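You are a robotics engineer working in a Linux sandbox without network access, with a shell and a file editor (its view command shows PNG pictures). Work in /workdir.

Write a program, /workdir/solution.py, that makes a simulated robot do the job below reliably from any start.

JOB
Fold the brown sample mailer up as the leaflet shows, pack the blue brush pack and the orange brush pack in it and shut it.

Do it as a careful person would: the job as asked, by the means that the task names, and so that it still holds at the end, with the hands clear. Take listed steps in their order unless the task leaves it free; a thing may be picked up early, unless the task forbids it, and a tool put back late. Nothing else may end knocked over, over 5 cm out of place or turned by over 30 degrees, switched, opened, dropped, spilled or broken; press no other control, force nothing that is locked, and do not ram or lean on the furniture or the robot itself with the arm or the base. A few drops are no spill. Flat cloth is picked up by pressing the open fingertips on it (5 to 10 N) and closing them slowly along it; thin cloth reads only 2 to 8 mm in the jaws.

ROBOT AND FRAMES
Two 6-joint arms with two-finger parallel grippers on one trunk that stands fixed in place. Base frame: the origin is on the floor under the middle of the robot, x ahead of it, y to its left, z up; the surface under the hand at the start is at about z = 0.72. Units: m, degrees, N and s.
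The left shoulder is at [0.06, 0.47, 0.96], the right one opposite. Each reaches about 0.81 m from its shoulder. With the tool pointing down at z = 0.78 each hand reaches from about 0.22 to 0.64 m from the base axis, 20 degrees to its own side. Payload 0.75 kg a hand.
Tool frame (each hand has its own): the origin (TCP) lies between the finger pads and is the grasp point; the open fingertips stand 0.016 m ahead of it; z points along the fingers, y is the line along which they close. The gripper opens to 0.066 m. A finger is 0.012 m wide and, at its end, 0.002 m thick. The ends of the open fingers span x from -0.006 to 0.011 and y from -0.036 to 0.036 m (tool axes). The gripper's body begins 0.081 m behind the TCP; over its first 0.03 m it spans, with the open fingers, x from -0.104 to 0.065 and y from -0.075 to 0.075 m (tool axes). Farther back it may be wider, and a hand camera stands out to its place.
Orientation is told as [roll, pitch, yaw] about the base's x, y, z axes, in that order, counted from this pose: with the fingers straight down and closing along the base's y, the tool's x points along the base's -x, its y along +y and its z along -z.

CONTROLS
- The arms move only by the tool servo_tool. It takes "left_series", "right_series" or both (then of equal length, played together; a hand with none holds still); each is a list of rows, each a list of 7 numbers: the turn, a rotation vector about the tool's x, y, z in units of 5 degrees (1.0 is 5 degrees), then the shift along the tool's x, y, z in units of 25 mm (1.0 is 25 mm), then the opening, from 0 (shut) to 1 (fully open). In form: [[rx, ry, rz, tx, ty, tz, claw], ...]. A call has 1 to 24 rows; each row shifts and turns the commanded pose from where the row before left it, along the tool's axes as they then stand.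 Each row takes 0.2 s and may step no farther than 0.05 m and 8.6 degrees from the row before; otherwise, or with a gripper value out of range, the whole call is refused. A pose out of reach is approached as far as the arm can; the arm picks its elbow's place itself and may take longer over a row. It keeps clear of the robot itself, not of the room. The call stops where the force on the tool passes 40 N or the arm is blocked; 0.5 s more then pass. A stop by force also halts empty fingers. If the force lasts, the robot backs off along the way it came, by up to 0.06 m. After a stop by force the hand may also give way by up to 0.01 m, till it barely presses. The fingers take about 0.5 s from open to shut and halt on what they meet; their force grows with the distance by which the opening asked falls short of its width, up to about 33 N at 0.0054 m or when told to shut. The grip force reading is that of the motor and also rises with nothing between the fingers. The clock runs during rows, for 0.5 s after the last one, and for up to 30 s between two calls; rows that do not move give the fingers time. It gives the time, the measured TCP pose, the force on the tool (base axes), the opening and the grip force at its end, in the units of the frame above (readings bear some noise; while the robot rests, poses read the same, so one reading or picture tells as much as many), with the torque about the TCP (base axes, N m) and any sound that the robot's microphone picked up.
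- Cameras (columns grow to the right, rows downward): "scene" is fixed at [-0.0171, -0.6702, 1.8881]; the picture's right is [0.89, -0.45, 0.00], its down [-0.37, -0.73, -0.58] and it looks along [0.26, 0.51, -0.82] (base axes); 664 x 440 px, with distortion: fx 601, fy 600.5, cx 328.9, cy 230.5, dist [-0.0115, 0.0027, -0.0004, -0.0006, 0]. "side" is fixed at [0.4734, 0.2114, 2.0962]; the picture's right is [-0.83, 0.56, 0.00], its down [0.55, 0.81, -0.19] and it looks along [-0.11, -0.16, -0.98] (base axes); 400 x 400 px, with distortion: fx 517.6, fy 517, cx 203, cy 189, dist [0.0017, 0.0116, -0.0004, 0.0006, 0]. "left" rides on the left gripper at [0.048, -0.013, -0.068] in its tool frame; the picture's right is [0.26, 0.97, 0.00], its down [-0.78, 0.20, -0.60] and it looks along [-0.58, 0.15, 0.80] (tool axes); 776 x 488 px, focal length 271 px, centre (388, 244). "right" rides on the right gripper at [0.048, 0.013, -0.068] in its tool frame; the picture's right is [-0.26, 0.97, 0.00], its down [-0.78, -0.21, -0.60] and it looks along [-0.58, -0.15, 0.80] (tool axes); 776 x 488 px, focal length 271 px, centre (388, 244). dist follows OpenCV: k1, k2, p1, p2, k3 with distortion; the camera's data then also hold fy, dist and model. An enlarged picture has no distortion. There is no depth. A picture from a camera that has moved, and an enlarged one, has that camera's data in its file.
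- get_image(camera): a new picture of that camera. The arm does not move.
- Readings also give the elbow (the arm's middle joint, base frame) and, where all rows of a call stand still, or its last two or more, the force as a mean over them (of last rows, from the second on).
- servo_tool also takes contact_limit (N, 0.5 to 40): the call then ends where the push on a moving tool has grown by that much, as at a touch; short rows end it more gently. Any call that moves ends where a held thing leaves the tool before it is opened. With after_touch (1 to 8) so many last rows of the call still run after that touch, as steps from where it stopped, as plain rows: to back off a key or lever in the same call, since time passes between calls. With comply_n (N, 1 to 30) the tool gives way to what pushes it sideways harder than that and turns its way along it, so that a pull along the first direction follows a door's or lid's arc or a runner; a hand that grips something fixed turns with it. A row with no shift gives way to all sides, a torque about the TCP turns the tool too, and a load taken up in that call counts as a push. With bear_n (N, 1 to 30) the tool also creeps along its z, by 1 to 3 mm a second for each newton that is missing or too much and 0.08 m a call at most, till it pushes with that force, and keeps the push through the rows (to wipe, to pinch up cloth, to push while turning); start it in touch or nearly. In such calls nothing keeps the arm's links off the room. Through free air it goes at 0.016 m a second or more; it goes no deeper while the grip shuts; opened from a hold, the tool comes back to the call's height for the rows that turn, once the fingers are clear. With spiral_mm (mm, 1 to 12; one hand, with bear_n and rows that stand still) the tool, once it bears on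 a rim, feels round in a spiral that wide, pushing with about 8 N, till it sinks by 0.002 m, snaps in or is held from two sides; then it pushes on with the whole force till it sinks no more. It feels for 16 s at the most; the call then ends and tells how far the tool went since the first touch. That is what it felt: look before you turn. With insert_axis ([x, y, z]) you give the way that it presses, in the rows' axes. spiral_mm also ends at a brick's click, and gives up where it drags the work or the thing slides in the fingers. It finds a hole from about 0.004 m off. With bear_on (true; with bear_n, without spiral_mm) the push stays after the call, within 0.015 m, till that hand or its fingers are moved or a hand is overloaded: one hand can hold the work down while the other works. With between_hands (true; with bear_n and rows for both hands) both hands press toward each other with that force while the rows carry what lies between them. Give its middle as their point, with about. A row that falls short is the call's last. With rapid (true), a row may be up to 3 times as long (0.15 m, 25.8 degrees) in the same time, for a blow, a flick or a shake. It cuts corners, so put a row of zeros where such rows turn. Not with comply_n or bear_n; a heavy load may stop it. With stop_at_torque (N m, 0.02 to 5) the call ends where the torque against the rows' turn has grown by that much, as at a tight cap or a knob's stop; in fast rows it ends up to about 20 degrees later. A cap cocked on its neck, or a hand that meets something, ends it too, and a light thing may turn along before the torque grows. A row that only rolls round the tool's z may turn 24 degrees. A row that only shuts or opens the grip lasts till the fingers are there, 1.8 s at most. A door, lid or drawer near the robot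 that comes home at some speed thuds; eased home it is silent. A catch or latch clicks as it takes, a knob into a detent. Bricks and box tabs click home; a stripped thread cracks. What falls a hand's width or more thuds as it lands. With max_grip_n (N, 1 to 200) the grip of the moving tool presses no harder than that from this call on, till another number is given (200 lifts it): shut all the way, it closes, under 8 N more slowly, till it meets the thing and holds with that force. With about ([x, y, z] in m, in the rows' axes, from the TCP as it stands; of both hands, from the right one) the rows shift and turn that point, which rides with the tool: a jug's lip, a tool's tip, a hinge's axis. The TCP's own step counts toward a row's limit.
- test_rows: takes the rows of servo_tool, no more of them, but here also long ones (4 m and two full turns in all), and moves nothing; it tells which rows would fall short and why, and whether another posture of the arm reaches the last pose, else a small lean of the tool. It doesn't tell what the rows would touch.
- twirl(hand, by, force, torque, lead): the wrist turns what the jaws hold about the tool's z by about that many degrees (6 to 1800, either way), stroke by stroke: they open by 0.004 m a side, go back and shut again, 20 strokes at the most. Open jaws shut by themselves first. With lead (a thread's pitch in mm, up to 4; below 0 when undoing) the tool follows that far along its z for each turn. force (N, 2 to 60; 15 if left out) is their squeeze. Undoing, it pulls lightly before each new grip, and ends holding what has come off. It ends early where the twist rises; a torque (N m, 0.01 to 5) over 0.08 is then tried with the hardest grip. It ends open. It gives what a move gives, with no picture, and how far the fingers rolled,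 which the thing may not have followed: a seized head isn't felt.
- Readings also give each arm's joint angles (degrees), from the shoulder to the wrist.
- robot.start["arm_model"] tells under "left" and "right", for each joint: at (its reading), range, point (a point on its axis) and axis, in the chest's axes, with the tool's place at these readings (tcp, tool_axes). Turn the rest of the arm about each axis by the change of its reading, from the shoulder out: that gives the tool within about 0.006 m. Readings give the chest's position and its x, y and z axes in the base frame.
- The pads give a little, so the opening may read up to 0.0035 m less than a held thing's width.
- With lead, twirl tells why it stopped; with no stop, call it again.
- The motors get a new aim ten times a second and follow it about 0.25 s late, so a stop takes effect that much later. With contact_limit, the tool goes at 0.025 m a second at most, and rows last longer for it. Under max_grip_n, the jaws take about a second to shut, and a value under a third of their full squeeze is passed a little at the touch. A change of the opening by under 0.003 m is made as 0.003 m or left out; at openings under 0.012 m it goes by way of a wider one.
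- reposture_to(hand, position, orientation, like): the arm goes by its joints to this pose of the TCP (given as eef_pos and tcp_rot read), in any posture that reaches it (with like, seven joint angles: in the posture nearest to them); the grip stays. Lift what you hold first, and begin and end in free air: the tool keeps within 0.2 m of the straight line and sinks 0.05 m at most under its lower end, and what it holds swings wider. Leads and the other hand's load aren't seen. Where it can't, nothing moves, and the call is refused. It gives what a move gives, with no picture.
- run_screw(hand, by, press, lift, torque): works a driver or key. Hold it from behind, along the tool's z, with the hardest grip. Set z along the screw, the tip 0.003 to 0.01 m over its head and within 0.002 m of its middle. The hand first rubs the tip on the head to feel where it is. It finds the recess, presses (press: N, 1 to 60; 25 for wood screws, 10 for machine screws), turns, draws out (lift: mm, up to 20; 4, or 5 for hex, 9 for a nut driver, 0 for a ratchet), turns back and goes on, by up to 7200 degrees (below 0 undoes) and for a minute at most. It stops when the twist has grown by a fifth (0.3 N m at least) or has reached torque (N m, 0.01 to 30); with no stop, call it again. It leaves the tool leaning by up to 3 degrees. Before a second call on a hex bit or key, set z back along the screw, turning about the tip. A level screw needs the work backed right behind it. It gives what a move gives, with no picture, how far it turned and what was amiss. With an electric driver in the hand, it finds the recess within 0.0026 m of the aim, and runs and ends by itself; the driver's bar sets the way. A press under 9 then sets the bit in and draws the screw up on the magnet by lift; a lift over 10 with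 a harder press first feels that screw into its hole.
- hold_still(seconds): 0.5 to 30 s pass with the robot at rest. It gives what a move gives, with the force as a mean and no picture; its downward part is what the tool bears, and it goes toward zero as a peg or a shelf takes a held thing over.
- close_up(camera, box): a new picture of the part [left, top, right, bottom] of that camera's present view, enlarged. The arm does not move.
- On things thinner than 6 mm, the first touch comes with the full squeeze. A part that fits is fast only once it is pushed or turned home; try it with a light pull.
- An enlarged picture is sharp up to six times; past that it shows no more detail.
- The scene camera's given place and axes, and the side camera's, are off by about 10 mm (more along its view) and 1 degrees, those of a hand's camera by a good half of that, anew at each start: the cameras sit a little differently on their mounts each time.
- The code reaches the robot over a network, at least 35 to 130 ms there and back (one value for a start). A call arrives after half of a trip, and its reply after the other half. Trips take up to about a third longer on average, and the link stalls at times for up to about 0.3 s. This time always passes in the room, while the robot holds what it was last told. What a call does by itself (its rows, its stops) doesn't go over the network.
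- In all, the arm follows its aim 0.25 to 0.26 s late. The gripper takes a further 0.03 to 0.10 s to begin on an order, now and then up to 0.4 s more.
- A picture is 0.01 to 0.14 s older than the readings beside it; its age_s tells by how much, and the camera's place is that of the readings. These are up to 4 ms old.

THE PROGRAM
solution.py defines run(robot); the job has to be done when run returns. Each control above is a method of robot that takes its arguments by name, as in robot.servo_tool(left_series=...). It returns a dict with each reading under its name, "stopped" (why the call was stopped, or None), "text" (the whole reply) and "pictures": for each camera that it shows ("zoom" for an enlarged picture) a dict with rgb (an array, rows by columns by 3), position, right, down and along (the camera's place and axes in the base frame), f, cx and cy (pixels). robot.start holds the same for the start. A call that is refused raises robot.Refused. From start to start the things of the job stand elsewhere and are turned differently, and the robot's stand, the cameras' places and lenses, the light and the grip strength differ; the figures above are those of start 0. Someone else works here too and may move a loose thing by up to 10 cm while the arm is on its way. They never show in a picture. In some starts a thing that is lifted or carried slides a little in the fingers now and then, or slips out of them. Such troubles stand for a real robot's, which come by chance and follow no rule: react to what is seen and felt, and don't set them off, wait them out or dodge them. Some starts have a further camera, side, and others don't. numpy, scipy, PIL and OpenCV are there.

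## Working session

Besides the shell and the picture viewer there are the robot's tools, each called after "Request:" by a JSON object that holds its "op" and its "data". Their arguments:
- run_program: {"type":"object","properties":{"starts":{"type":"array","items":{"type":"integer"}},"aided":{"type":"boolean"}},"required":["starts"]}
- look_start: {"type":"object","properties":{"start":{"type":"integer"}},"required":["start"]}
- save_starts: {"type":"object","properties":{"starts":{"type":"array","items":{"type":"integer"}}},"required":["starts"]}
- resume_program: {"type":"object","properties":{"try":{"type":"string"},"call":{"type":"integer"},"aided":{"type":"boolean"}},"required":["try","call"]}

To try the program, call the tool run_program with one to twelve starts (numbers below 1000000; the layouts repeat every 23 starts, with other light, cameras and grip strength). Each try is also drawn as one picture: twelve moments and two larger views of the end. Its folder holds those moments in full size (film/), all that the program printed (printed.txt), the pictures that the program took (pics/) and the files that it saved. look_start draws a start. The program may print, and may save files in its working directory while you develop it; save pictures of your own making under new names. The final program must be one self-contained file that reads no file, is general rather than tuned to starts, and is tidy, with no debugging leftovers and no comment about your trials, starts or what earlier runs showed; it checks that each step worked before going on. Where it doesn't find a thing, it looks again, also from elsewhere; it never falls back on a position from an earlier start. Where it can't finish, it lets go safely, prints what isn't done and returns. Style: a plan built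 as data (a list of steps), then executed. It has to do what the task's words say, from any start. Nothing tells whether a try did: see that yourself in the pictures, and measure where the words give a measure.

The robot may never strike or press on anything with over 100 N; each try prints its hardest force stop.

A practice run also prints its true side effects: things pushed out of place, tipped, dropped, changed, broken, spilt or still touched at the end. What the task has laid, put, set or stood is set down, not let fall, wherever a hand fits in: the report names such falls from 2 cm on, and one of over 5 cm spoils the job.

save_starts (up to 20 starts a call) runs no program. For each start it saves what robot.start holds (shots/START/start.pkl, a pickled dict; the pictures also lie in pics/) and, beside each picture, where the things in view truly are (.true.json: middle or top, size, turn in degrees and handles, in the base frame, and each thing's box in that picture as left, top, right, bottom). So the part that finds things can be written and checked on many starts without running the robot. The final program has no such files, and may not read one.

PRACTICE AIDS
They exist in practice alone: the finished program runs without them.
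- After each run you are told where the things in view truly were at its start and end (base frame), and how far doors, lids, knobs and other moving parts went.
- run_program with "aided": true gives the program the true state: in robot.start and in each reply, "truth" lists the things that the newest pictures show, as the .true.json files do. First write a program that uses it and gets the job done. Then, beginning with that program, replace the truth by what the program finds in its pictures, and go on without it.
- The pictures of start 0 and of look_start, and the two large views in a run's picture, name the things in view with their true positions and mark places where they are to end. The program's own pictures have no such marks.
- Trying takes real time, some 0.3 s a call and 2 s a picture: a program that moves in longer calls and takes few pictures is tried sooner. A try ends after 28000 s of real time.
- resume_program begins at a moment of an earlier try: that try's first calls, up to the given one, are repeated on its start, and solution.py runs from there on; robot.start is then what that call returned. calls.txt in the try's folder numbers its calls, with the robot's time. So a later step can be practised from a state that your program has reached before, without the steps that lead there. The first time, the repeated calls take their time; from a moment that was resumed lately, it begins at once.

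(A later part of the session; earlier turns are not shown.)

```bash
cd /workdir; cat dev/motion.py dev/cals.py dev/model.py
```

```text
SAG=np.array([0,0.2,0.13,0.3,0.3,0]); PLAY=np.array([0.19,0.45,0.1,0.22,0.27,0.22]); PLAY_LOAD=np.array([0,0.1,0.1,0,0,0])
KP=np.array([2.7,4.8,4.5,1.5,2.8,0.5])
MOUNT={'left':(np.array([0.0475,-0.0126,-0.0687]),ex([-0.5440,-0.4179,1.2643])),'right':(np.array([0.0475,0.0126,-0.0674]),ex([-0.4483,-0.5819,1.7593]))}
class Short(Exception): pass
def load(h,q,F):
    p,R,J=fk(h,q,True); p=p+R[:,2]*0.016
    return np.array([np.cross(ax,p-o)@F for o,ax in J])
class Arm:
    def __init__(s,h): s.h=h; s.cal=np.zeros(12); s.side=np.zeros(6); s.offset=np.array([0,0.15,-0.1,0,0,0]); s.tau=np.zeros(6)
    def read(s,r):
        h=s.h; s.rp,s.rR=np.array(r[h+'_eef_pos']),rpy2R(r[h+'_tcp_rot']); s.q=ik(h,s.rp,s.rR)
        s.width=r[h+'_grip_width']; s.force=np.array(r[h+'_wrist_force']); s.torque=np.array(r[h+'_wrist_torque']); s.grip=r[h+'_gripper_force']
    @property
    def pose(s): return fk(s.h,s.q+s.cal[:6])
    def camera(s):
        p,R=s.pose; return R@ex(s.cal[6:9])@MOUNT[s.h][1],p+R@(MOUNT[s.h][0]+s.cal[9:12])
    def joints(s,p,R):
        q=ik(s.h,p,R)
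        if q is None: raise Short('out of reach')
        return q-s.cal[:6]
    def order(s,q,side,tau=0):
        g=gravity(s.h,q); return q-SAG*g-s.offset+(PLAY+PLAY_LOAD*abs(g))*side+tau/KP
class Rig:
    def __init__(s,robot):
        s.r=robot; s.arm={h:Arm(h) for h in ('left','right')}; s.T={}; s.n=0; s.take(robot.start)
        for a in s.arm.values(): a.claw=min(1,a.width/0.066); a.goal=a.pose; a.qg=a.q.copy(); a.cmd=(a.rp,a.rR)
    def take(s,r):
        s.last=r
        for a in s.arm.values(): a.read(r)
        s.upd(r); odd(r)
    def sync(s,h,p,R):
        a=s.arm[h]; q=a.joints(p,R); pc,Rc=fk(h,a.order(q,0))
        s.take(s.r.reposture_to(hand=h,position=pc.tolist(),orientation=R2rpy(Rc).tolist(),like=[*q[:2],0,*q[2:]]))
        a.cmd=(pc,Rc); a.goal=(p,R); a.qg=q; a.side=np.zeros(6)
    def send(s,orders,rest=2,**kw):
        """orders: hand -> list of (joint order, claw)"""
        ser={}
        for h,lst in orders.items():
            a=s.arm[h]; p,R=a.cmd; ser[h]=[]
            for q,c in lst:
                p1,R1=fk(h,q); ser[h].append([*np.degrees(rv(R.T@R1))/5,*R.T@(p1-p)/0.025,c]); p,R=p1,R1
            a.cmd=(p,R); a.claw=c; a.qc=q
        n=max(map(len,ser.values()))+rest
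        for v in ser.values(): v+=[[0]*6+[v[-1][6]]]*(n-len(v))
        for i in range(0,n,24):
            s.take(s.r.servo_tool(**{h+'_series':np.array(v[i:i+24],float).tolist() for h,v in ser.items()},**kw))
            if s.last['stopped'] or 'out of reach' in s.last['text']: raise Short(s.last['stopped'])
    def move(s,step=0.02,ang=5,joint=False,free=False,kw={},**paths):
        orders={}
        for h,wps in paths.items():
            a=s.arm[h]; p,R=a.goal; c=a.claw; qs=[]; cs=[]; q=a.qg
            for w in wps:
                p1=p if w[0] is None else np.array(w[0],float); R1=R if w[1] is None else w[1]; c1=c if len(w)<3 or w[2] is None else w[2]
                d=rv(R.T@R1); q1=a.joints(p1,R1)
                n=int(max(1,np.ceil(np.linalg.norm(p1-p)/step),np.ceil(np.degrees(np.linalg.norm(d))/ang),np.ceil(abs(q1-q).max()/ang) if joint else 1))
                for u in np.arange(1,n+1)/n:
                    qs.append(q+(q1-q)*u if joint else a.joints(p+(p1-p)*u,R@ex(d*u))); cs.append(c+(c1-c)*u)
                p,R,c,q=p1,R1,c1,q1
            a.goal=(p,R); at=a.q.copy(); a.qg=q; orders[h]=[]
            for q,c in zip(qs,cs):
                a.side=np.clip(a.side+(q-at)/0.1,-1,1); at=q; orders[h].append((a.order(q,a.side),c))
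        s.send(orders,**kw)
        if free:
            for h in paths: a=s.arm[h]; a.offset+=0.3*np.clip(a.q-a.qg,-0.4,0.4)*(abs(a.side)>0.99)
    def settle(s,*hands,tol=0.001,tries=4):
        for _ in range(tries):
            todo={h:[(None,None)] for h in hands if np.linalg.norm(s.arm[h].pose[0]-s.arm[h].goal[0])>tol}
            if not todo: break
            s.move(free=True,**todo)
            if s.verbose: print('    settle',[(h,s.miss(h)) for h in todo])
    def press(s,tries=5,**forces):
        """lean on what the fingertips meet, with about this force (base axes)"""
        for _ in range(tries):
            orders={}; was={h:s.arm[h].pose[0] for h in forces}
            for h,F in forces.items():
                a=s.arm[h]; tau=load(h,a.q,np.array(F,float)); a.side=np.clip(tau/0.4,-1,1); orders[h]=[(a.order(a.q,a.side,tau),a.claw)]
            s.send(orders)
            for h in list(forces):
                a=s.arm[h]; a.goal=a.pose; a.qg=a.q.copy()
                if s.verbose: print('    press',s.st(h))
                if (a.pose[0]-was[h])@unit(forces[h])<0.0006: del forces[h]
            if not forces: break
    def claw(s,h,c,**kw): a=s.arm[h]; s.send({h:[(a.qc,c)]},**kw)
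    verbose=False
    def miss(s,h): a=s.arm[h]; return ((a.pose[0]-a.goal[0])@s.M*1000).round(1)
    # ---- development aids
    def upd(s,r):
        for t in r.get('truth') or []: s.T[t['name'].replace('brown sample mailer','').strip()]=t
    def mframe(s):
        m=s.T['']; s.M=ex([0,0,np.radians(m['yaw']+90)]); s.c=np.array(m['centre'][:2]+[0.72])
    def W(s,x,y,z): return s.c+s.M@np.array([x,y,z])/1000
    def O(s,z,y): return s.M@frame(np.array(z,float),np.array(y,float))
    def tip(s,P,R,claw,side=0): return (s.W(*P)-R@np.array([0.004,side*claw*0.033,0.016]),R,claw)
    def tipnow(s,h,side=0):
        a=s.arm[h]; p,R=a.pose; return ((p+R@np.array([0.004,side*a.width/2,0.016])-s.c)@s.M*1000).round(1)
    def st(s,h,side=0): a=s.arm[h]; return '%s tip %s F %s w %.1f g %.0f'%(h[0],s.tipnow(h,side),(a.force@s.M).round(0),a.width*1000,a.grip)
    def angles(s):
        m=s.T['']
        return ' '.join('%s=%.0f'%(''.join(w[0] for w in k.split()) if ' ' in k else k,t['now']) for k,t in sorted(s.T.items()) if 'now' in t and abs(t['now'])>0.5)+' | m %s %.0f t%d'%(((np.array(m['centre'])-s.c)@s.M*1000).round().astype(int),(m['yaw']+90-np.degrees(rv(s.M)[2])+180)%360-180,m['tilt'])
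    def shot(s,tag,cam='scene',half=0.2,at=(0,0,40)):
        if cam in('scene','side'):
            s.r.start['pictures']=s.r.start.get('pictures') or {}
            if cam not in s.r.start['pictures']: s.r.start['pictures'][cam]=s.r.get_image(camera=cam)['pictures'][cam]
            r=zoom_at(s.r,cam,s.W(*at),half)
        else: r=s.r.get_image(camera=cam)
        s.upd(r); pic=r['pictures'].get('zoom') or r['pictures'][cam]; s.n+=1
        Image.fromarray(pic['rgb']).save('v%02d_%s.jpg'%(s.n,tag),quality=88)
        print(s.n,tag,'|',s.angles()); return pic
def tilt(az,t):
    az,t=np.radians([az,t]); return np.array([np.cos(az)*np.sin(t),np.sin(az)*np.sin(t),-np.cos(t)])
CALS={(12, 'left'): [0.64291, -0.44892, 0.71352, -0.03708, -1.92841, 3.8656, 0.00476, -0.00387, -0.00184, 0.00107, 0.00089, 0.00836], (12, 'right'): [-0.45535, -0.17394, 0.36214, 1.06087, 0.12699, -4.70003, 0.00423, -0.00906, -0.00199, -0.00729, -0.00011, -0.00015], (5, 'left'): [-1.65361, -0.60588, 0.71905, 4.22791, 0.03518, -1.44491, 0.00488, -0.00478, 0.00103, -0.00382, -0.0012, 0.00452], (5, 'right'): [0.03326, -0.1796, 0.1668, 0.66021, -0.24314, -0.78544, -0.00452, 0.00409, -0.00042, 0.01063, 0.00093, -0.01477]}
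from scipy.ndimage import map_coordinates, gaussian_filter1d
THICK=0.0027
def _mirror(half): return half+[(x,-y) for x,y in half[::-1]]
def _panels():
    """name -> (parent, hinge point, hinge axis, outline); mm, on the flat blank"""
    P={'floor':(None,(0,0),(0,1),_mirror([(-51.5,93.3),(51.5,93.3)])),
       'front':('floor',(-51.5,0),(0,1),_mirror([(-51.5,90),(-113.9,90),(-113.9,11.5),(-108,10),(-103.5,4.5)])),
       'back':('floor',(51.5,0),(0,-1),_mirror([(51.5,90),(114.5,90)])),
       'lid':('back',(114.5,0),(0,-1),_mirror([(114.5,82),(214.1,82)])),
       'tuck':('lid',(214.1,0),(0,-1),_mirror([(214.1,78.6),(251,78.6),(259,77),(265.5,72.5),(270.3,66),(272,58)]))}
    for n,s in (('L',1),('R',-1)):
        def add(name,parent,y,pts): P[name+n]=(parent,(0,s*y),(s,0),[(a,s*b) for a,b in pts])
        ear=[(54.8,90),(54.8,134),(58.8,138),(96.5,138),(111,113),(112.6,90)]
        add('fear','front',90,[(-a,b) for a,b in ear]); add('bear','back',90,ear)
        add('wing','lid',82,[(117.5,82),(118.5,91),(122,101),(128,111),(136,119.5),(147,128.5),(160,137),(189.3,137),(209,82)])
        add('outer','floor',93.3,[(-52.9,93.3),(52.9,93.3),(52.9,156.3),(-52.9,156.3)])
        add('top','outer'+n,156.3,[(-48.8,156.3),(48.8,156.3),(48.6,163),(-48.6,163)])
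        add('inner','top'+n,163,[(-48.6,163),(48.6,163),(46,224.8),(10,224.8),(8.5,227.8),(-8.5,227.8),(-10,224.8),(-46,224.8)])
    return P
PANELS=_panels(); NAMES=list(PANELS); HINGES=NAMES[1:]
def rot(axis,a):
    x,y,z=axis; K=np.array([[0,-z,y],[z,0,-x],[-y,x,0.]]); return np.eye(3)+np.sin(a)*K+(1-np.cos(a))*K@K
def panel_frames(ang):
    """rotation and shift that take each panel's flat points (mid plane z=0) to the mailer's frame"""
    Rs,ts={},{}
    for n,(par,h,ax,_) in PANELS.items():
        if par is None: Rs[n],ts[n]=np.eye(3),np.array([0,0,THICK/2]); continue
        r=rot((*ax,0),np.radians(ang.get(n,0))); h=np.array([*h,0])/1000
        Rs[n]=Rs[par]@r; ts[n]=ts[par]+Rs[par]@(h-r@h)
    return np.array([Rs[n] for n in NAMES]),np.array([ts[n] for n in NAMES])
def _samples(step=5.):
    S=[]; masks=np.zeros((len(NAMES),420,480),np.uint8)
    for i,n in enumerate(NAMES):
        poly=np.array(PANELS[n][3],float)
        cv2.fillPoly(masks[i],[np.round((poly[:,::-1]+[240,130])*16).astype(np.int32)],1,shift=4)
        sgn=np.sign(np.sum(poly[:,0]*np.roll(poly[:,1],-1)-poly[:,1]*np.roll(poly[:,0],-1)))
        loops=[(poly,sgn)]
        if n=='floor': loops+=[(np.array([(-10.9,s*87.7-2.1),(10.9,s*87.7-2.1),(10.9,s*87.7+2.1),(-10.9,s*87.7+2.1)]),-1) for s in (1,-1)]
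        for pl,sg in loops:
            for a,b in zip(pl,np.roll(pl,-1,0)):
                L=np.linalg.norm(b-a); d=(b-a)/L; k=max(1,int(round(L/step)))
                for u in (np.arange(k)+.5)/k:
                    p=a+u*(b-a); hinge=-1
                    for j,m in enumerate(NAMES):
                        par,h,ax,o=PANELS[m]
                        if par and (m==n or par==n) and abs(d@ax)>.999 and abs((p-h)@[ax[1],ax[0]])<.2 and sg==sgn and pl is poly:
                            along=np.array(o)@ax
                            if along.min()<p@ax<along.max(): hinge=j
                    S.append((i,*p,*d,sg*d[1],-sg*d[0],hinge))
    S=np.array(S); z=np.zeros((len(S),1))
    return S[:,0].astype(int),np.hstack([S[:,1:3]/1000,z]),np.hstack([S[:,3:5],z]),np.hstack([S[:,5:7],z]),S[:,7].astype(int),masks
S_PANEL,S_POINT,S_DIR,S_OUT,S_HINGE,MASKS=_samples()
def hidden(P,eye,Rs,ts,own,slack=0.002):
    """which points are hidden from the eye by a panel"""
    out=np.zeros(len(P),bool); far=np.linalg.norm(P-eye,axis=1)
    for i in range(len(NAMES)):
        e=(eye-ts[i])@Rs[i]; q=(P-ts[i])@Rs[i]
        with np.errstate(all='ignore'): u=e[2]/(e[2]-q[:,2])
        ok=(u>0)&((1-u)*far>slack)&(own!=i)
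        h=np.round((e+np.where(ok,u,0)[:,None]*(q-e))[:,:2]*1000+[130,240]).astype(int)
        ok&=(h>=0).all(1)&(h<[420,480]).all(1)
        out[ok]|=MASKS[i,h[ok,0],h[ok,1]]>0
    return out
def brownness(rgb):
    g=cv2.GaussianBlur(rgb.astype(np.float32),(0,0),0.7)
    return g
```

View /workdir/start0/pics/000_scene.png

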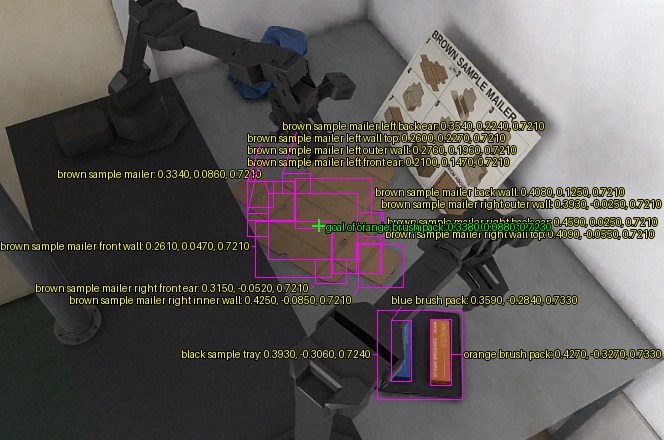

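```bash
cd /workdir; for f in e9 e12 e13 flatfit t3; do echo "## $f"; cat dev/$f.py; done; cat dev/mk.sh dev/last.sh; python3 dev/lay2.py
```

```text
## e9
def run(robot):
    b=Rig(robot); b.mframe(); b.verbose=True
    for h in b.arm: b.arm[h].cal=np.array(CALS[12,h])
    Rh=b.O(tilt(-110,45),(1,0,0)); Rl=b.O(tilt(0,10),(1,0,0)); L='right'; H='left'
    Y=-40; hp=(30,0)
    b.sync(H,*b.tip((*hp,150),Rh,0)[:2]); b.sync(L,*b.tip((-120,Y,150),Rl,1,-1)[:2])
    mv=lambda w,**k:b.move(**{L:w},**k)
    b.move(free=True,**{H:[b.tip((*hp,9),Rh,0)],L:[b.tip((-118,Y,6),Rl,1,-1)]}); b.settle('left','right')
    b.press(**{H:(0,0,-20)}); print(b.angles())
    mv([b.tip((-118,Y,0.5),Rl,1,-1)],step=0.002); print(b.st(L,-1),b.angles())
    for k in range(2): b.claw(L,0,max_grip_n=11); print(b.st(L,-1),b.angles())
    b.shot('in',L)
    for k in range(8):
        mv([(b.arm[L].goal[0]+[0,0,.005],None)],step=0.002); print(b.st(L,-1),b.angles())
    b.shot('up',L)
    b.claw(L,1,max_grip_n=200); b.shot('off',L)
    if b.T['front wall']['now']<5: return
    arc=lambda a,r:(-51.5-r*np.cos(np.radians(a)),Y,r*np.sin(np.radians(a)))
    mv([b.tip(arc(25,75),Rl,1,-1),b.tip(arc(3,75),Rl,1,-1),b.tip(arc(5,50),Rl,1,-1)],step=0.01); b.shot('under',L)
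    for top in (60,90,120):
        mv([b.tip(arc(a,50),Rl,1,-1) for a in range(10,top+1,10)],step=0.01); print(top,b.st(L,-1),b.angles())
        mv([b.tip(arc(a,50),Rl,1,-1) for a in range(top,9,-10)],step=0.01); print('back',b.angles())
    robot.hold_still(seconds=30); b.shot('rel',half=0.2)
## e12
def run(robot):
    b=Rig(robot); b.mframe()
    for h in b.arm: b.arm[h].cal=np.array(CALS[12,h])
    L='left'; H='right'; Rh=b.O(tilt(55,40),(0,1,0)); Rl=b.O(tilt(-90,10),(0,1,0))
    X=25; hp=(25,-80)
    b.sync(H,*b.tip((*hp,150),Rh,0)[:2]); b.sync(L,*b.tip((X,229,150),Rl,1,1)[:2])
    mv=lambda w,**k:b.move(**{L:w},**k)
    b.move(free=True,**{H:[b.tip((*hp,9),Rh,0)],L:[b.tip((X,229,6),Rl,1,1)]}); b.settle('left','right')
    b.press(**{H:(0,0,-10)})
    mv([b.tip((X,229,1.2),Rl,1,1)],step=0.002)
    b.claw(L,0,max_grip_n=5)
    p=b.arm[L].goal[0]; mv([(p+b.M@[0,-.066*(1-np.cos(a)),.066*np.sin(a)],None) for a in np.radians([15,30,45,60])],step=0.003); print(b.st(L,1),b.angles())
    b.claw(L,1,max_grip_n=200); print(b.angles()); mv([b.tip((X,245,60),Rl,1,1)]); print(b.angles())
    R2=b.O(tilt(-115,45),(0,1,0))
    mv([b.tip((X,245,30),R2,0,1),b.tip((X,245,6),R2,0,1),b.tip((X,190,6),R2,0,1)],step=0.01); print(b.angles())
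    arc=lambda a,r=55:(X,93+r*np.cos(np.radians(a)),r*np.sin(np.radians(a)))
    Ra=lambda a:b.O(tilt(-115,np.interp(a,[0,90,170],[45,45,5])),(0,1,0))
    mv([b.tip(arc(15,75),R2,0,1),b.tip(arc(25),R2,0,1)],step=0.01); at=25
    def to(a):
        nonlocal at
        mv([b.tip(arc(x),Ra(x),0,1) for x in np.linspace(at,a,int(abs(a-at)/8)+2)[1:]],step=0.01); at=a; print(a,b.angles())
    for a in (50,70,90,60,20,146,40): to(a)
    if b.T['left outer wall']['now']<50: return
    for t in (2,4,8,16,30,60,120,240):
        to(146)
        for k in range(int(np.ceil(t/30))): b.take(robot.hold_still(seconds=min(t,30)))
        print('held',t,b.last['clock']); to(40)
    for k in range(4): b.take(robot.hold_still(seconds=30)); print(b.angles())
    mv([b.tip(arc(30,170),Ra(50),0,1),b.tip(arc(90,170),Ra(170),0,1),b.tip(arc(160,170),Ra(170),0,1),b.tip(arc(160,55),Ra(170),0,1)]); print(b.angles())
## e13
def run(robot):
    b=Rig(robot); b.mframe(); M0,c0=b.M,b.c
    for h in b.arm: b.arm[h].cal=np.array(CALS[12,h])
    L='left'; H='right'; mv=lambda w,**k:b.move(**{L:w},**k)
    R=b.O((0,0,-1),(0,1,0))
    b.sync(L,*b.tip((0,0,100),R,1)[:2]); mv([b.tip((0,0,5),R,1)],free=True)
    mv([(None,None)]*5,kw=dict(bear_n=8)); print(b.st(L),b.angles())
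    for u in (0.25,0.5,0.75,1):
        b.M=ex([0,0,np.radians(-46*u)])@M0; b.c=c0+np.array([0,0.04,0])*u
        mv([b.tip((0,0,5),b.O((0,0,-1),(0,1,0)),1)],step=0.005,ang=2,kw=dict(bear_n=8)); print(b.st(L),b.angles())
    mv([b.tip((0,0,100),b.O((0,0,-1),(0,1,0)),1)]); b.mframe()
    Rh=b.O(tilt(90,40),(0,1,0)); Rl=b.O(tilt(0,10),(1,0,0)); Y=55; hp=(42,-50)
    b.sync(L,*b.tip((-118,Y,120),Rl,1,-1)[:2]); b.sync(H,*b.tip((*hp,150),Rh,0)[:2])
    b.move(free=True,**{H:[b.tip((*hp,9),Rh,0)],L:[b.tip((-118,Y,6),Rl,1,-1)]}); b.settle('left','right')
    b.press(**{H:(0,0,-10)}); print(b.st(H),b.angles())
    mv([b.tip((-118,Y,1.2),Rl,1,-1)],step=0.002); print(b.st(L,-1))
    b.claw(L,0,max_grip_n=5); print(b.st(L,-1),b.angles())
    p=b.arm[L].goal[0]
    for a in np.radians([10,20,30,45]): mv([(p+b.M@[.062*(1-np.cos(a)),0,.062*np.sin(a)],None)],step=0.003); print(b.st(L,-1),b.angles())
    b.take(robot.hold_still(seconds=4)); b.claw(L,1,max_grip_n=200); print(b.angles())
    if b.T['front wall']['now']<10: return
    arc=lambda a,r:(-51.5-r*np.cos(np.radians(a)),Y,r*np.sin(np.radians(a)))
    mv([b.tip((-122,Y,45),Rl,1,-1),b.tip((-122,Y,7),Rl,1,-1),b.tip((-110,Y,7),Rl,1,-1)],step=0.01); print(b.angles())
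    Rv=b.O((0,0,-1),(1,0,0))
    for a,r in ((25,55),(45,50),(70,48),(90,48),(120,48),(140,48),(120,48),(90,48),(140,48)):
        mv([b.tip(arc(a,r),Rl if a<80 else Rv,0.6 if a>50 else 1,-1)],step=0.005); print(a,b.st(L,-1),b.angles())
    b.take(robot.hold_still(seconds=8)); mv([b.tip(arc(a,48),Rv,0.6,-1) for a in (120,100,75)],step=0.01); b.shot('up')
    for a in (60,40,20,8):
        mv([b.tip(arc(x,48),Rv,0.6,1) for x in range(100,a-1,-4)],step=0.01); print('back to',b.angles())
        mv([b.tip(arc(x,48),Rv,1,1) for x in range(a,101,4)],step=0.01); print('  rest',b.angles())
## flatfit
from scipy.optimize import least_squares
def camR(pic): return np.stack([pic['right'],pic['down'],pic['along']],1)
def pj(pic,Rc,pc,P):
    d=(P-pc)@Rc; z=np.maximum(d[...,2],1e-3)
    return np.stack([pic['cx']+pic['f']*d[...,0]/z,pic['cy']+pic['f']*d[...,1]/z],-1)
def fit_cam(pic,M,c,ang={},x0=None,widths=(30,16,8,4,3),draw=None):
    """camera pose (world) from a known mailer state"""
    Rs,ts=panel_frames(ang); Rc0=camR(pic); pc0=np.array(pic['position']); x=np.zeros(6) if x0 is None else x0.copy()
    g=cv2.GaussianBlur(pic['rgb'].astype(np.float32),(0,0),0.7); H,Wd=g.shape[:2]
    ch=g[...,0]-1.25*g[...,2]
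    lvl=np.percentile(ch[ch>12],50) if (ch>12).sum()>100 else 40
    pose=lambda x:(ex(x[:3])@Rc0,pc0+x[3:])
    for w in widths:
        Rc,pc=pose(x); eye=(pc-c)@M
        Rn=Rs[S_PANEL]; mid=np.einsum('nij,nj->ni',Rn,S_POINT)+ts[S_PANEL]
        side=np.sign(((eye-mid)*Rn[:,:,2]).sum(1)); P=mid+Rn[:,:,2]*side[:,None]*THICK/2
        D=np.einsum('nij,nj->ni',Rn,S_DIR); O=np.einsum('nij,nj->ni',Rn,S_OUT)
        ok=(S_HINGE<0)&~hidden(P,eye,Rs,ts,S_PANEL)
        ok&=~hidden(P+O*0.003+(P+O*0.003-eye)*3,eye,Rs,ts,S_PANEL)|(S_PANEL==0)
        Pw=P@M.T+c; uv=pj(pic,Rc,pc,Pw); d=pj(pic,Rc,pc,Pw+D@M.T*0.001)-uv; d/=np.linalg.norm(d,axis=1)[:,None]+1e-9
        n=np.stack([d[:,1],-d[:,0]],1); n*=np.sign(((pj(pic,Rc,pc,Pw+O@M.T*0.001)-uv)*n).sum(1))[:,None]
        ok&=((Pw-pc)@Rc[:,2]>0.02)&(uv>3).all(1)&(uv<[Wd-4,H-4]).all(1)
        Pw,uv,n,d=Pw[ok],uv[ok],n[ok],d[ok]
        t=np.arange(-w-3,w+3.1,0.5); Q=uv[:,None,None]+t[None,:,None,None]*n[:,None,None]+np.array([-1.5,0,1.5])[None,None,:,None]*d[:,None,None]
        Q=Q.reshape(len(uv),-1,2).astype(np.float32)
        pr=cv2.remap(ch,Q[...,0],Q[...,1],cv2.INTER_LINEAR,borderMode=cv2.BORDER_REPLICATE).reshape(len(uv),-1,3).mean(2)/lvl
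        gr=-gaussian_filter1d(pr,1.5,axis=1,order=1)[:,6:-6]*5; tt=t[6:-6]
        i=np.argmax(gr*np.exp(-.5*(tt/w)**2),1); k=np.arange(len(i)); s=gr[k,i]
        im,ip=np.maximum(i-1,0),np.minimum(i+1,len(tt)-1); sub=np.clip(.5*(gr[k,im]-gr[k,ip])/(gr[k,im]-2*s+gr[k,ip]-1e-9),-1,1)*.5
        good=s>0.35
        if w>6:
            far=uv+n*(tt[i]+9)[:,None]; v=cv2.remap(g[...,2],far[:,None,0].astype(np.float32),far[:,None,1].astype(np.float32),cv2.INTER_LINEAR)[:,0]
            good&=v>0.8*np.median(g[...,2][ch>0.7*lvl])
        tg=(uv+n*(tt[i]+sub)[:,None])[good]; Pg,ng=Pw[good],n[good]
        f=lambda x:np.r_[((pj(pic,*pose(x),Pg)-tg)*ng).sum(1),x[:3]/0.1,x[3:]/0.02]
        r=least_squares(f,x,loss='cauchy',f_scale=max(w/6,0.5),x_scale=[.01]*3+[.002]*3); x=r.x
    res=r.fun[:-6]; cov=np.linalg.inv(r.jac.T@r.jac)
    if draw is not None:
        im=pic['rgb'].copy()
        for u in pj(pic,*pose(x),Pw): cv2.circle(im,tuple(np.round(u).astype(int)),1,(0,255,0),-1)
        draw.append(im)
    return x,dict(n=int((abs(res)<1).sum()),tot=len(Pw),rms=float(np.median(abs(res))),cov=cov,pose=pose(x))
## t3
for f in ('lib0','kin','model','flatfit'): exec(open(f'/workdir/dev/{f}.py').read())
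import glob
out,MT=pickle.load(open('cal.pkl','rb')); CAL={}; ims=[]
for (s,h),O in out.items():
    for o in O: o['L']=np.linalg.cholesky(np.linalg.inv(o['cov']*0.5+np.diag([0.001]*3+[0.0003]*3)**2)).T
    def err(x,o):
        p,R=fk(h,o['q']+x[:6]); return np.r_[rv(R@ex(x[6:9])@MT[h][1]@o['Rc'].T),p+R@(MT[h][0]+x[9:12])-o['pc']]
    f=lambda x:np.r_[np.concatenate([o['L']@err(x,o) for o in O]),x[:6]/3,x[6:9]/0.01,x[9:12]/0.008]
    x=least_squares(f,np.zeros(12),loss='cauchy',f_scale=2,x_scale=[1]*6+[.01]*3+[.003]*3).x; CAL[s,h]=x
    fs=sorted(glob.glob(f'/workdir/runs/010_start{s}/pics/*_{h}.png'))[1:]
    im=np.median([np.asarray(Image.open(f).convert('RGB')) for f in fs],0).astype(np.uint8)
    pic=dict(f=271.1,cx=388.,cy=244.); Rc=ex(x[6:9])@MT[h][1]; pc=MT[h][0]+x[9:12]
    row=[]
    for sg in (-1,1):
        X,Z=np.meshgrid(np.arange(0.025,-0.025,-0.000125),np.arange(0.025,-0.025,-0.000125))
        uv=pj(pic,Rc,pc,np.stack([X,sg*0.033+0*X,Z],-1)).astype(np.float32); o=cv2.remap(im,uv[...,0],uv[...,1],cv2.INTER_CUBIC); o=(255*(o/255.)**.6).astype(np.uint8)
        for k in range(0,400,40): o[k,::5]=(0,255,0); o[::5,k]=(0,255,0)
        o[200,::2]=(255,0,0);o[::2,200]=(255,0,0); row.append(o)
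    ims.append(np.vstack(row))
Image.fromarray(np.hstack(ims)).save('/workdir/pics/m.png'); pickle.dump(CAL,open('CAL.pkl','wb'))
print(MT)
#!/bin/bash
cd /workdir/dev; cat "$@" > /workdir/solution.py
#!/bin/bash
ls -d /workdir/runs/* | sort -V | tail -1Traceback (most recent call last):
  File "/workdir/dev/lay2.py", line 3, in <module>
    TP=np.load('true_poses.npy')
    fid = stack.enter_context(open(os.fspath(file), "rb"))
                              ~~~~^^^^^^^^^^^^^^^^^^^^^^^
FileNotFoundError: [Errno 2] No such file or directory: 'true_poses.npy'
```

```bash
cd /workdir; ls pics | head -50; ls shots/12 shots/12/* | head -30; cat shots/12/pics/*scene*.true.json | head -c 3500
```

```text
m.png
m_left.png
m_scene.png
shots/12/start.pkl

shots/12:
pics
start.pkl

shots/12/pics:
000_left.json
000_left.png
000_left.true.json
000_right.json
000_right.png
000_right.true.json
000_scene.json
000_scene.png
000_scene.true.json
000_side.json
000_side.png
000_side.true.json
{"time_s": 0.0, "things": [{"name": "brown sample mailer", "centre": [0.359, 0.101, 0.721], "size": [0.186, 0.103, 0.003], "yaw": -59.0, "tilt": 0, "foot_top_z": [0.72, 0.723], "box": [253, 145, 372, 221]}, {"name": "blue brush pack", "centre": [0.473, -0.228, 0.733], "size": [0.135, 0.038, 0.018], "yaw": -70.0, "tilt": 0, "foot_top_z": [0.724, 0.742], "box": [400, 269, 490, 354]}, {"name": "brown sample mailer inside", "top": [0.362, 0.103, 0.723], "size": [0.142, 0.076], "yaw": -59.0}, {"name": "orange brush pack", "centre": [0.398, -0.256, 0.733], "size": [0.135, 0.038, 0.018], "yaw": -70.0, "tilt": 0, "foot_top_z": [0.724, 0.742], "box": [354, 293, 442, 384]}, {"name": "black sample tray", "centre": [0.435, -0.242, 0.724], "size": [0.17, 0.19, 0.008], "yaw": -160.0, "tilt": 0, "foot_top_z": [0.72,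 0.728], "box": [328, 258, 516, 412]}, {"name": "brown sample mailer front wall", "centre": [0.288, 0.058, 0.721], "moves": "turns", "axis": [-0.51, 0.86, 0.0], "pivot": [0.315, 0.074, 0.721], "now": 0.0, "shut_open": [90.0, 0.0], "box": [226, 170, 326, 239]}, {"name": "brown sample mailer left outer wall", "centre": [0.295, 0.208, 0.721], "moves": "turns", "axis": [0.86, 0.51, 0.0], "pivot": [0.311, 0.181, 0.721], "now": -0.0, "shut_open": [90.0, 0.0], "box": [231, 131, 298, 169]}, {"name": "brown sample mailer back wall", "centre": [0.43, 0.143, 0.721], "moves": "turns", "axis": [0.51, -0.86, 0.0], "pivot": [0.403, 0.127, 0.721], "now": -0.0, "shut_open": [90.0, 0.0], "box": [299, 131, 395, 190]}, {"name": "brown sample mailer left front ear", "centre": [0.231, 0.155, 0.721], "handles": [[0.226, 0.172, 0.721]], "moves": "turns", "axis": [0.86, 0.51, 0.0], "pivot": [0.241, 0.135, 0.721], "now": -0.0, "shut_open": [90.0, 0.0], "box": [218, 160, 253, 185]}, {"name": "brown sample mailer left back ear", "centre": [0.371, 0.239, 0.721], "handles": [[0.359, 0.252, 0.721]], "moves": "turns", "axis": [0.86, 0.51, 0.0], "pivot": [0.385, 0.221, 0.721], "now": 0.0, "shut_open": [90.0, 0.0], "box": [284, 126, 322, 145]}, {"name": "brown sample mailer left wall top", "centre": [0.277, 0.238, 0.721], "moves": "turns", "axis": [0.86, 0.51, 0.0], "pivot": [0.279, 0.235, 0.721], "now": -0.0, "shut_open": [90.0, 0.0], "box": [231, 130, 273, 153]}, {"name": "brown sample mailer right outer wall", "centre": [0.423, -0.007, 0.721], "moves": "turns", "axis": [-0.86, -0.51, 0.0], "pivot": [0.407, 0.021, 0.721], "now": -0.0, "shut_open": [90.0, 0.0], "box": [327, 191, 401, 241]}, {"name": "brown sample mailer right front ear", "centre": [0.347, -0.038, 0.721], "handles": [[0.359, -0.05, 0.721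]], "moves": "turns", "axis": [-0.86, -0.51, 0.0], "pivot": [0.333, -0.02, 0.721], "now": -0.0, "shut_open": [90.0, 0.0], "box": [296, 220, 343, 249]}, {"name": "brown sample mailer left inner wall", "centre": [0.259, 0.267, 0.721], "handles": [[0.247, 0.287, 0.721]], "moves": "turns", "axis": [0.86, 0.51, 0.0], "pivot": [0.275, 0.24, 0.721], "now": -0.0, "shut_open": [90.0, 0.0], "box": [212, 118, 272, 152]}, {"name": "brown sample mailer right back ear", "centre": [0.487, 0.046, 0.721], "handles": [[0.492, 0.03, 0.721]], "moves": "turns", "axis": [-0.86, -0.51, 0.0], "pivot": [0.477, 0.066, 0.721], "now": 0.0, "shut_open": [90.0, 0.0], "box": [372, 174, 410, 202]}, {"name": "brown sample mailer right inner wall", "centre": [0.459, -0.066, 0.721], "handles": [[0.471, -0.086, 0.721]], "moves": "turns", "axis": [-0.86, -0.51, 0.0], "pivot": [0.443, -0.039, 0.721], "now": -0.0
```

```bash
cd /workdir/dev; cat lay2.py; python3 lay2.py; cat ../runs/029_start12/printed.txt | head -40; ls ../runs/029_start12
```

```text
exec(open('/workdir/dev/lib0.py').read())
import glob
TP=np.load('true_poses.npy')
def proj(pic,P):
    d=P-np.array(pic['position']); z=d@np.array(pic['along'])
    return np.stack([pic['cx']+pic['f']*(d@np.array(pic['right']))/z,pic['cy']+pic['f']*(d@np.array(pic['down']))/z],-1)
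ims=[]; S=0.0035
for s in range(20):
    seen={}
    for f in sorted(glob.glob(f'/workdir/shots/{s}/pics/*.true.json')):
        for t in json.load(open(f))['things']: seen[t['name']]=t
    x,y,a=TP[s]
    tr=(np.array(seen['blue brush pack']['centre'])+seen['orange brush pack']['centre'])/2
    print(s,'m %.2f %.2f yaw %4.0f'%(x,y,np.degrees(a)),'dR %.2f dL %.2f'%(np.hypot(x-.06,y+.47),np.hypot(x-.06,y-.47)),'tray',tr[:2].round(2),'dR %.2f dL %.2f'%(np.hypot(tr[0]-.06,tr[1]+.47),np.hypot(tr[0]-.06,tr[1]-.47)),'pyaw',seen['blue brush pack']['yaw'])
    st=pickle.load(open(f'/workdir/shots/{s}/start.pkl','rb')); pic=st['pictures'].get('side',st['pictures']['scene'])
    X,Y=np.meshgrid(np.arange(0.95,0.0,-S),np.arange(0.7,-0.6,-S),indexing='ij')
    uv=proj(pic,np.stack([X,Y,0*X+0.72],-1)).astype(np.float32)
    im=cv2.remap(pic['rgb'],uv[...,0],uv[...,1],cv2.INTER_LINEAR).copy(); cv2.putText(im,str(s),(5,20),0,0.7,(255,255,0),2)
    for sy in (-.47,.47): cv2.circle(im,(int((0.7-sy)/S),int((0.95-.06)/S)),int(0.585/S),(255,0,0),1)
    cv2.line(im,(0,int((0.95-.16)/S)),(1000,int((0.95-.16)/S)),(0,255,255),1)
    ims.append(im)
Image.fromarray(np.vstack([np.hstack(ims[i*4:i*4+4]) for i in range(5)])).save('/workdir/pics/m.png')
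0 m 0.33 0.09 yaw   28 dR 0.62 dL 0.47 tray [ 0.39 -0.31] dR 0.37 dL 0.84 pyaw 58.0
1 m 0.41 0.25 yaw  -13 dR 0.80 dL 0.41 tray [ 0.5 -0.1] dR 0.58 dL 0.73 pyaw 14.0
2 m 0.35 0.29 yaw  -22 dR 0.81 dL 0.34 tray [ 0.42 -0.1 ] dR 0.52 dL 0.68 pyaw -10.0
3 m 0.32 0.27 yaw    0 dR 0.78 dL 0.33 tray [ 0.39 -0.14] dR 0.47 dL 0.69 pyaw -120.0
4 m 0.43 0.19 yaw   22 dR 0.76 dL 0.47 tray [ 0.56 -0.26] dR 0.54 dL 0.89 pyaw 123.0
5 m 0.32 0.13 yaw  -17 dR 0.66 dL 0.43 tray [ 0.44 -0.16] dR 0.49 dL 0.73 pyaw 144.0
6 m 0.35 0.17 yaw  -36 dR 0.70 dL 0.42 tray [ 0.38 -0.21] dR 0.41 dL 0.75 pyaw -71.0
7 m 0.34 0.21 yaw  -11 dR 0.74 dL 0.39 tray [ 0.44 -0.22] dR 0.45 dL 0.79 pyaw 62.0
8 m 0.46 0.27 yaw   17 dR 0.84 dL 0.45 tray [ 0.52 -0.06] dR 0.61 dL 0.70 pyaw -92.0
9 m 0.40 0.23 yaw   -4 dR 0.77 dL 0.41 tray [ 0.51 -0.12] dR 0.57 dL 0.74 pyaw -131.0
10 m 0.34 0.15 yaw    8 dR 0.69 dL 0.42 tray [ 0.42 -0.26] dR 0.42 dL 0.82 pyaw 79.0
11 m 0.32 0.21 yaw  -13 dR 0.73 dL 0.37 tray [ 0.4  -0.14] dR 0.47 dL 0.70 pyaw 171.0
12 m 0.36 0.10 yaw   31 dR 0.64 dL 0.48 tray [ 0.44 -0.24] dR 0.44 dL 0.80 pyaw -70.0
13 m 0.38 0.16 yaw   26 dR 0.71 dL 0.44 tray [ 0.45 -0.24] dR 0.46 dL 0.81 pyaw 57.0
14 m 0.41 0.19 yaw    1 dR 0.75 dL 0.45 tray [ 0.56 -0.18] dR 0.58 dL 0.83 pyaw -167.0
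15 m 0.37 0.28 yaw   -4 dR 0.81 dL 0.37 tray [ 0.49 -0.13] dR 0.55 dL 0.73 pyaw 158.0
16 m 0.34 0.14 yaw   16 dR 0.67 dL 0.43 tray [ 0.4  -0.25] dR 0.41 dL 0.80 pyaw -127.0
17 m 0.44 0.21 yaw   18 dR 0.78 dL 0.46 tray [ 0.57 -0.17] dR 0.59 dL 0.81 pyaw 120.0
18 m 0.36 0.23 yaw    1 dR 0.77 dL 0.38 tray [ 0.45 -0.2 ] dR 0.47 dL 0.78 pyaw 123.0
19 m 0.41 0.16 yaw    4 dR 0.72 dL 0.46 tray [ 0.48 -0.23] dR 0.49 dL 0.82 pyaw -178.0
l tip [ 2.3 -7.8  4.7] F [-0.  6. 14.] w 66.0 g 1  | m [-1 -1  1] 0 t0
l tip [ -3.9 -15.3   5.5] F [-2. -6.  9.] w 65.5 g 0  | m [-2 -9  1] 12 t0
l tip [ -0.8 -15.9   5.2] F [-2. -6.  9.] w 65.5 g 0  | m [  4 -11   1] 21 t0
l tip [  3.2 -15.8   5.1] F [ 0. -6.  9.] w 65.3 g 0  | m [ 10 -11   1] 32 t0
l tip [  6.  -14.    4.6] F [ 1. -6.  8.] w 65.3 g 0  | m [17 -9  1] 41 t0
Traceback (most recent call last):
  File "solution.py", line 201, in run
    b.sync(L,*b.tip((-118,Y,120),Rl,1,-1)[:2]); b.sync(H,*b.tip((*hp,150),Rh,0)[:2])
                                                ~~~~~~^^^^^^^^^^^^^^^^^^^^^^^^^^^^^^
  File "solution.py", line 110, in sync
    a=s.arm[h]; q=a.joints(p,R); pc,Rc=fk(h,a.order(q,0))
                  ~~~~~~~~^^^^^
  File "solution.py", line 97, in joints
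    if q is None: raise Short('out of reach')
                  ^^^^^^^^^^^^^^^^^^^^^^^^^^^
<run_path>.Short: out of reach
calls.txt
film
film.png
pics
printed.txt
solution.py
```

```bash
cd /workdir; for r in runs/00[1-6]*; do echo $r; ls $r $r/pics | head -30 | tr '\n' ' '; echo; done
```

```text
runs/002_start0
runs/002_start0: calls.txt film film.png pics printed.txt solution.py  runs/002_start0/pics: 000_left.json 000_left.png 000_right.json 000_right.png 000_scene.json 000_scene.png 000_side.json 000_side.png 001_zoom.json 001_zoom.png 002_zoom.json 002_zoom.png 003_zoom.json 003_zoom.png 
runs/003_start0
runs/003_start0: calls.txt film film.png leaf.png pics printed.txt solution.py  runs/003_start0/pics: 000_left.json 000_left.png 000_right.json 000_right.png 000_scene.json 000_scene.png 000_side.json 000_side.png 001_zoom.json 001_zoom.png 002_zoom.json 002_zoom.png 003_zoom.json 003_zoom.png 004_zoom.json 004_zoom.png 005_zoom.json 005_zoom.png 006_zoom.json 006_zoom.png 
runs/004_start14
runs/004_start14: calls.txt film film.png log.pkl pics printed.txt solution.py  runs/004_start14/pics: 000_left.json 000_left.png 000_right.json 000_right.png 000_scene.json 000_scene.png 000_side.json 000_side.png 008_left.json 008_left.png 011_left.json 011_left.png 015_left.json 015_left.png 018_left.json 018_left.png 022_left.json 022_left.png 025_left.json 025_left.png 
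runs/005_start14
runs/005_start14: calls.txt film film.png log.pkl pics printed.txt solution.py  runs/005_start14/pics: 000_left.json 000_left.png 000_right.json 000_right.png 000_scene.json 000_scene.png 000_side.json 000_side.png 003_left.json 003_left.png 004_zoom.json 004_zoom.png 005_zoom.json 005_zoom.png 006_zoom.json 006_zoom.png 010_left.json 010_left.png 015_left.json 015_left.png 
runs/006_start0
runs/006_start0: calls.txt film film.png log.pkl pics printed.txt solution.py  runs/006_start0/pics: 000_left.json 000_left.png 000_right.json 000_right.png 000_scene.json 000_scene.png 000_side.json 000_side.png 003_zoom.json 003_zoom.png 004_zoom.json 004_zoom.png 008_zoom.json 008_zoom.png 009_zoom.json 009_zoom.png 012_zoom.json 012_zoom.png 013_zoom.json 013_zoom.png 
```

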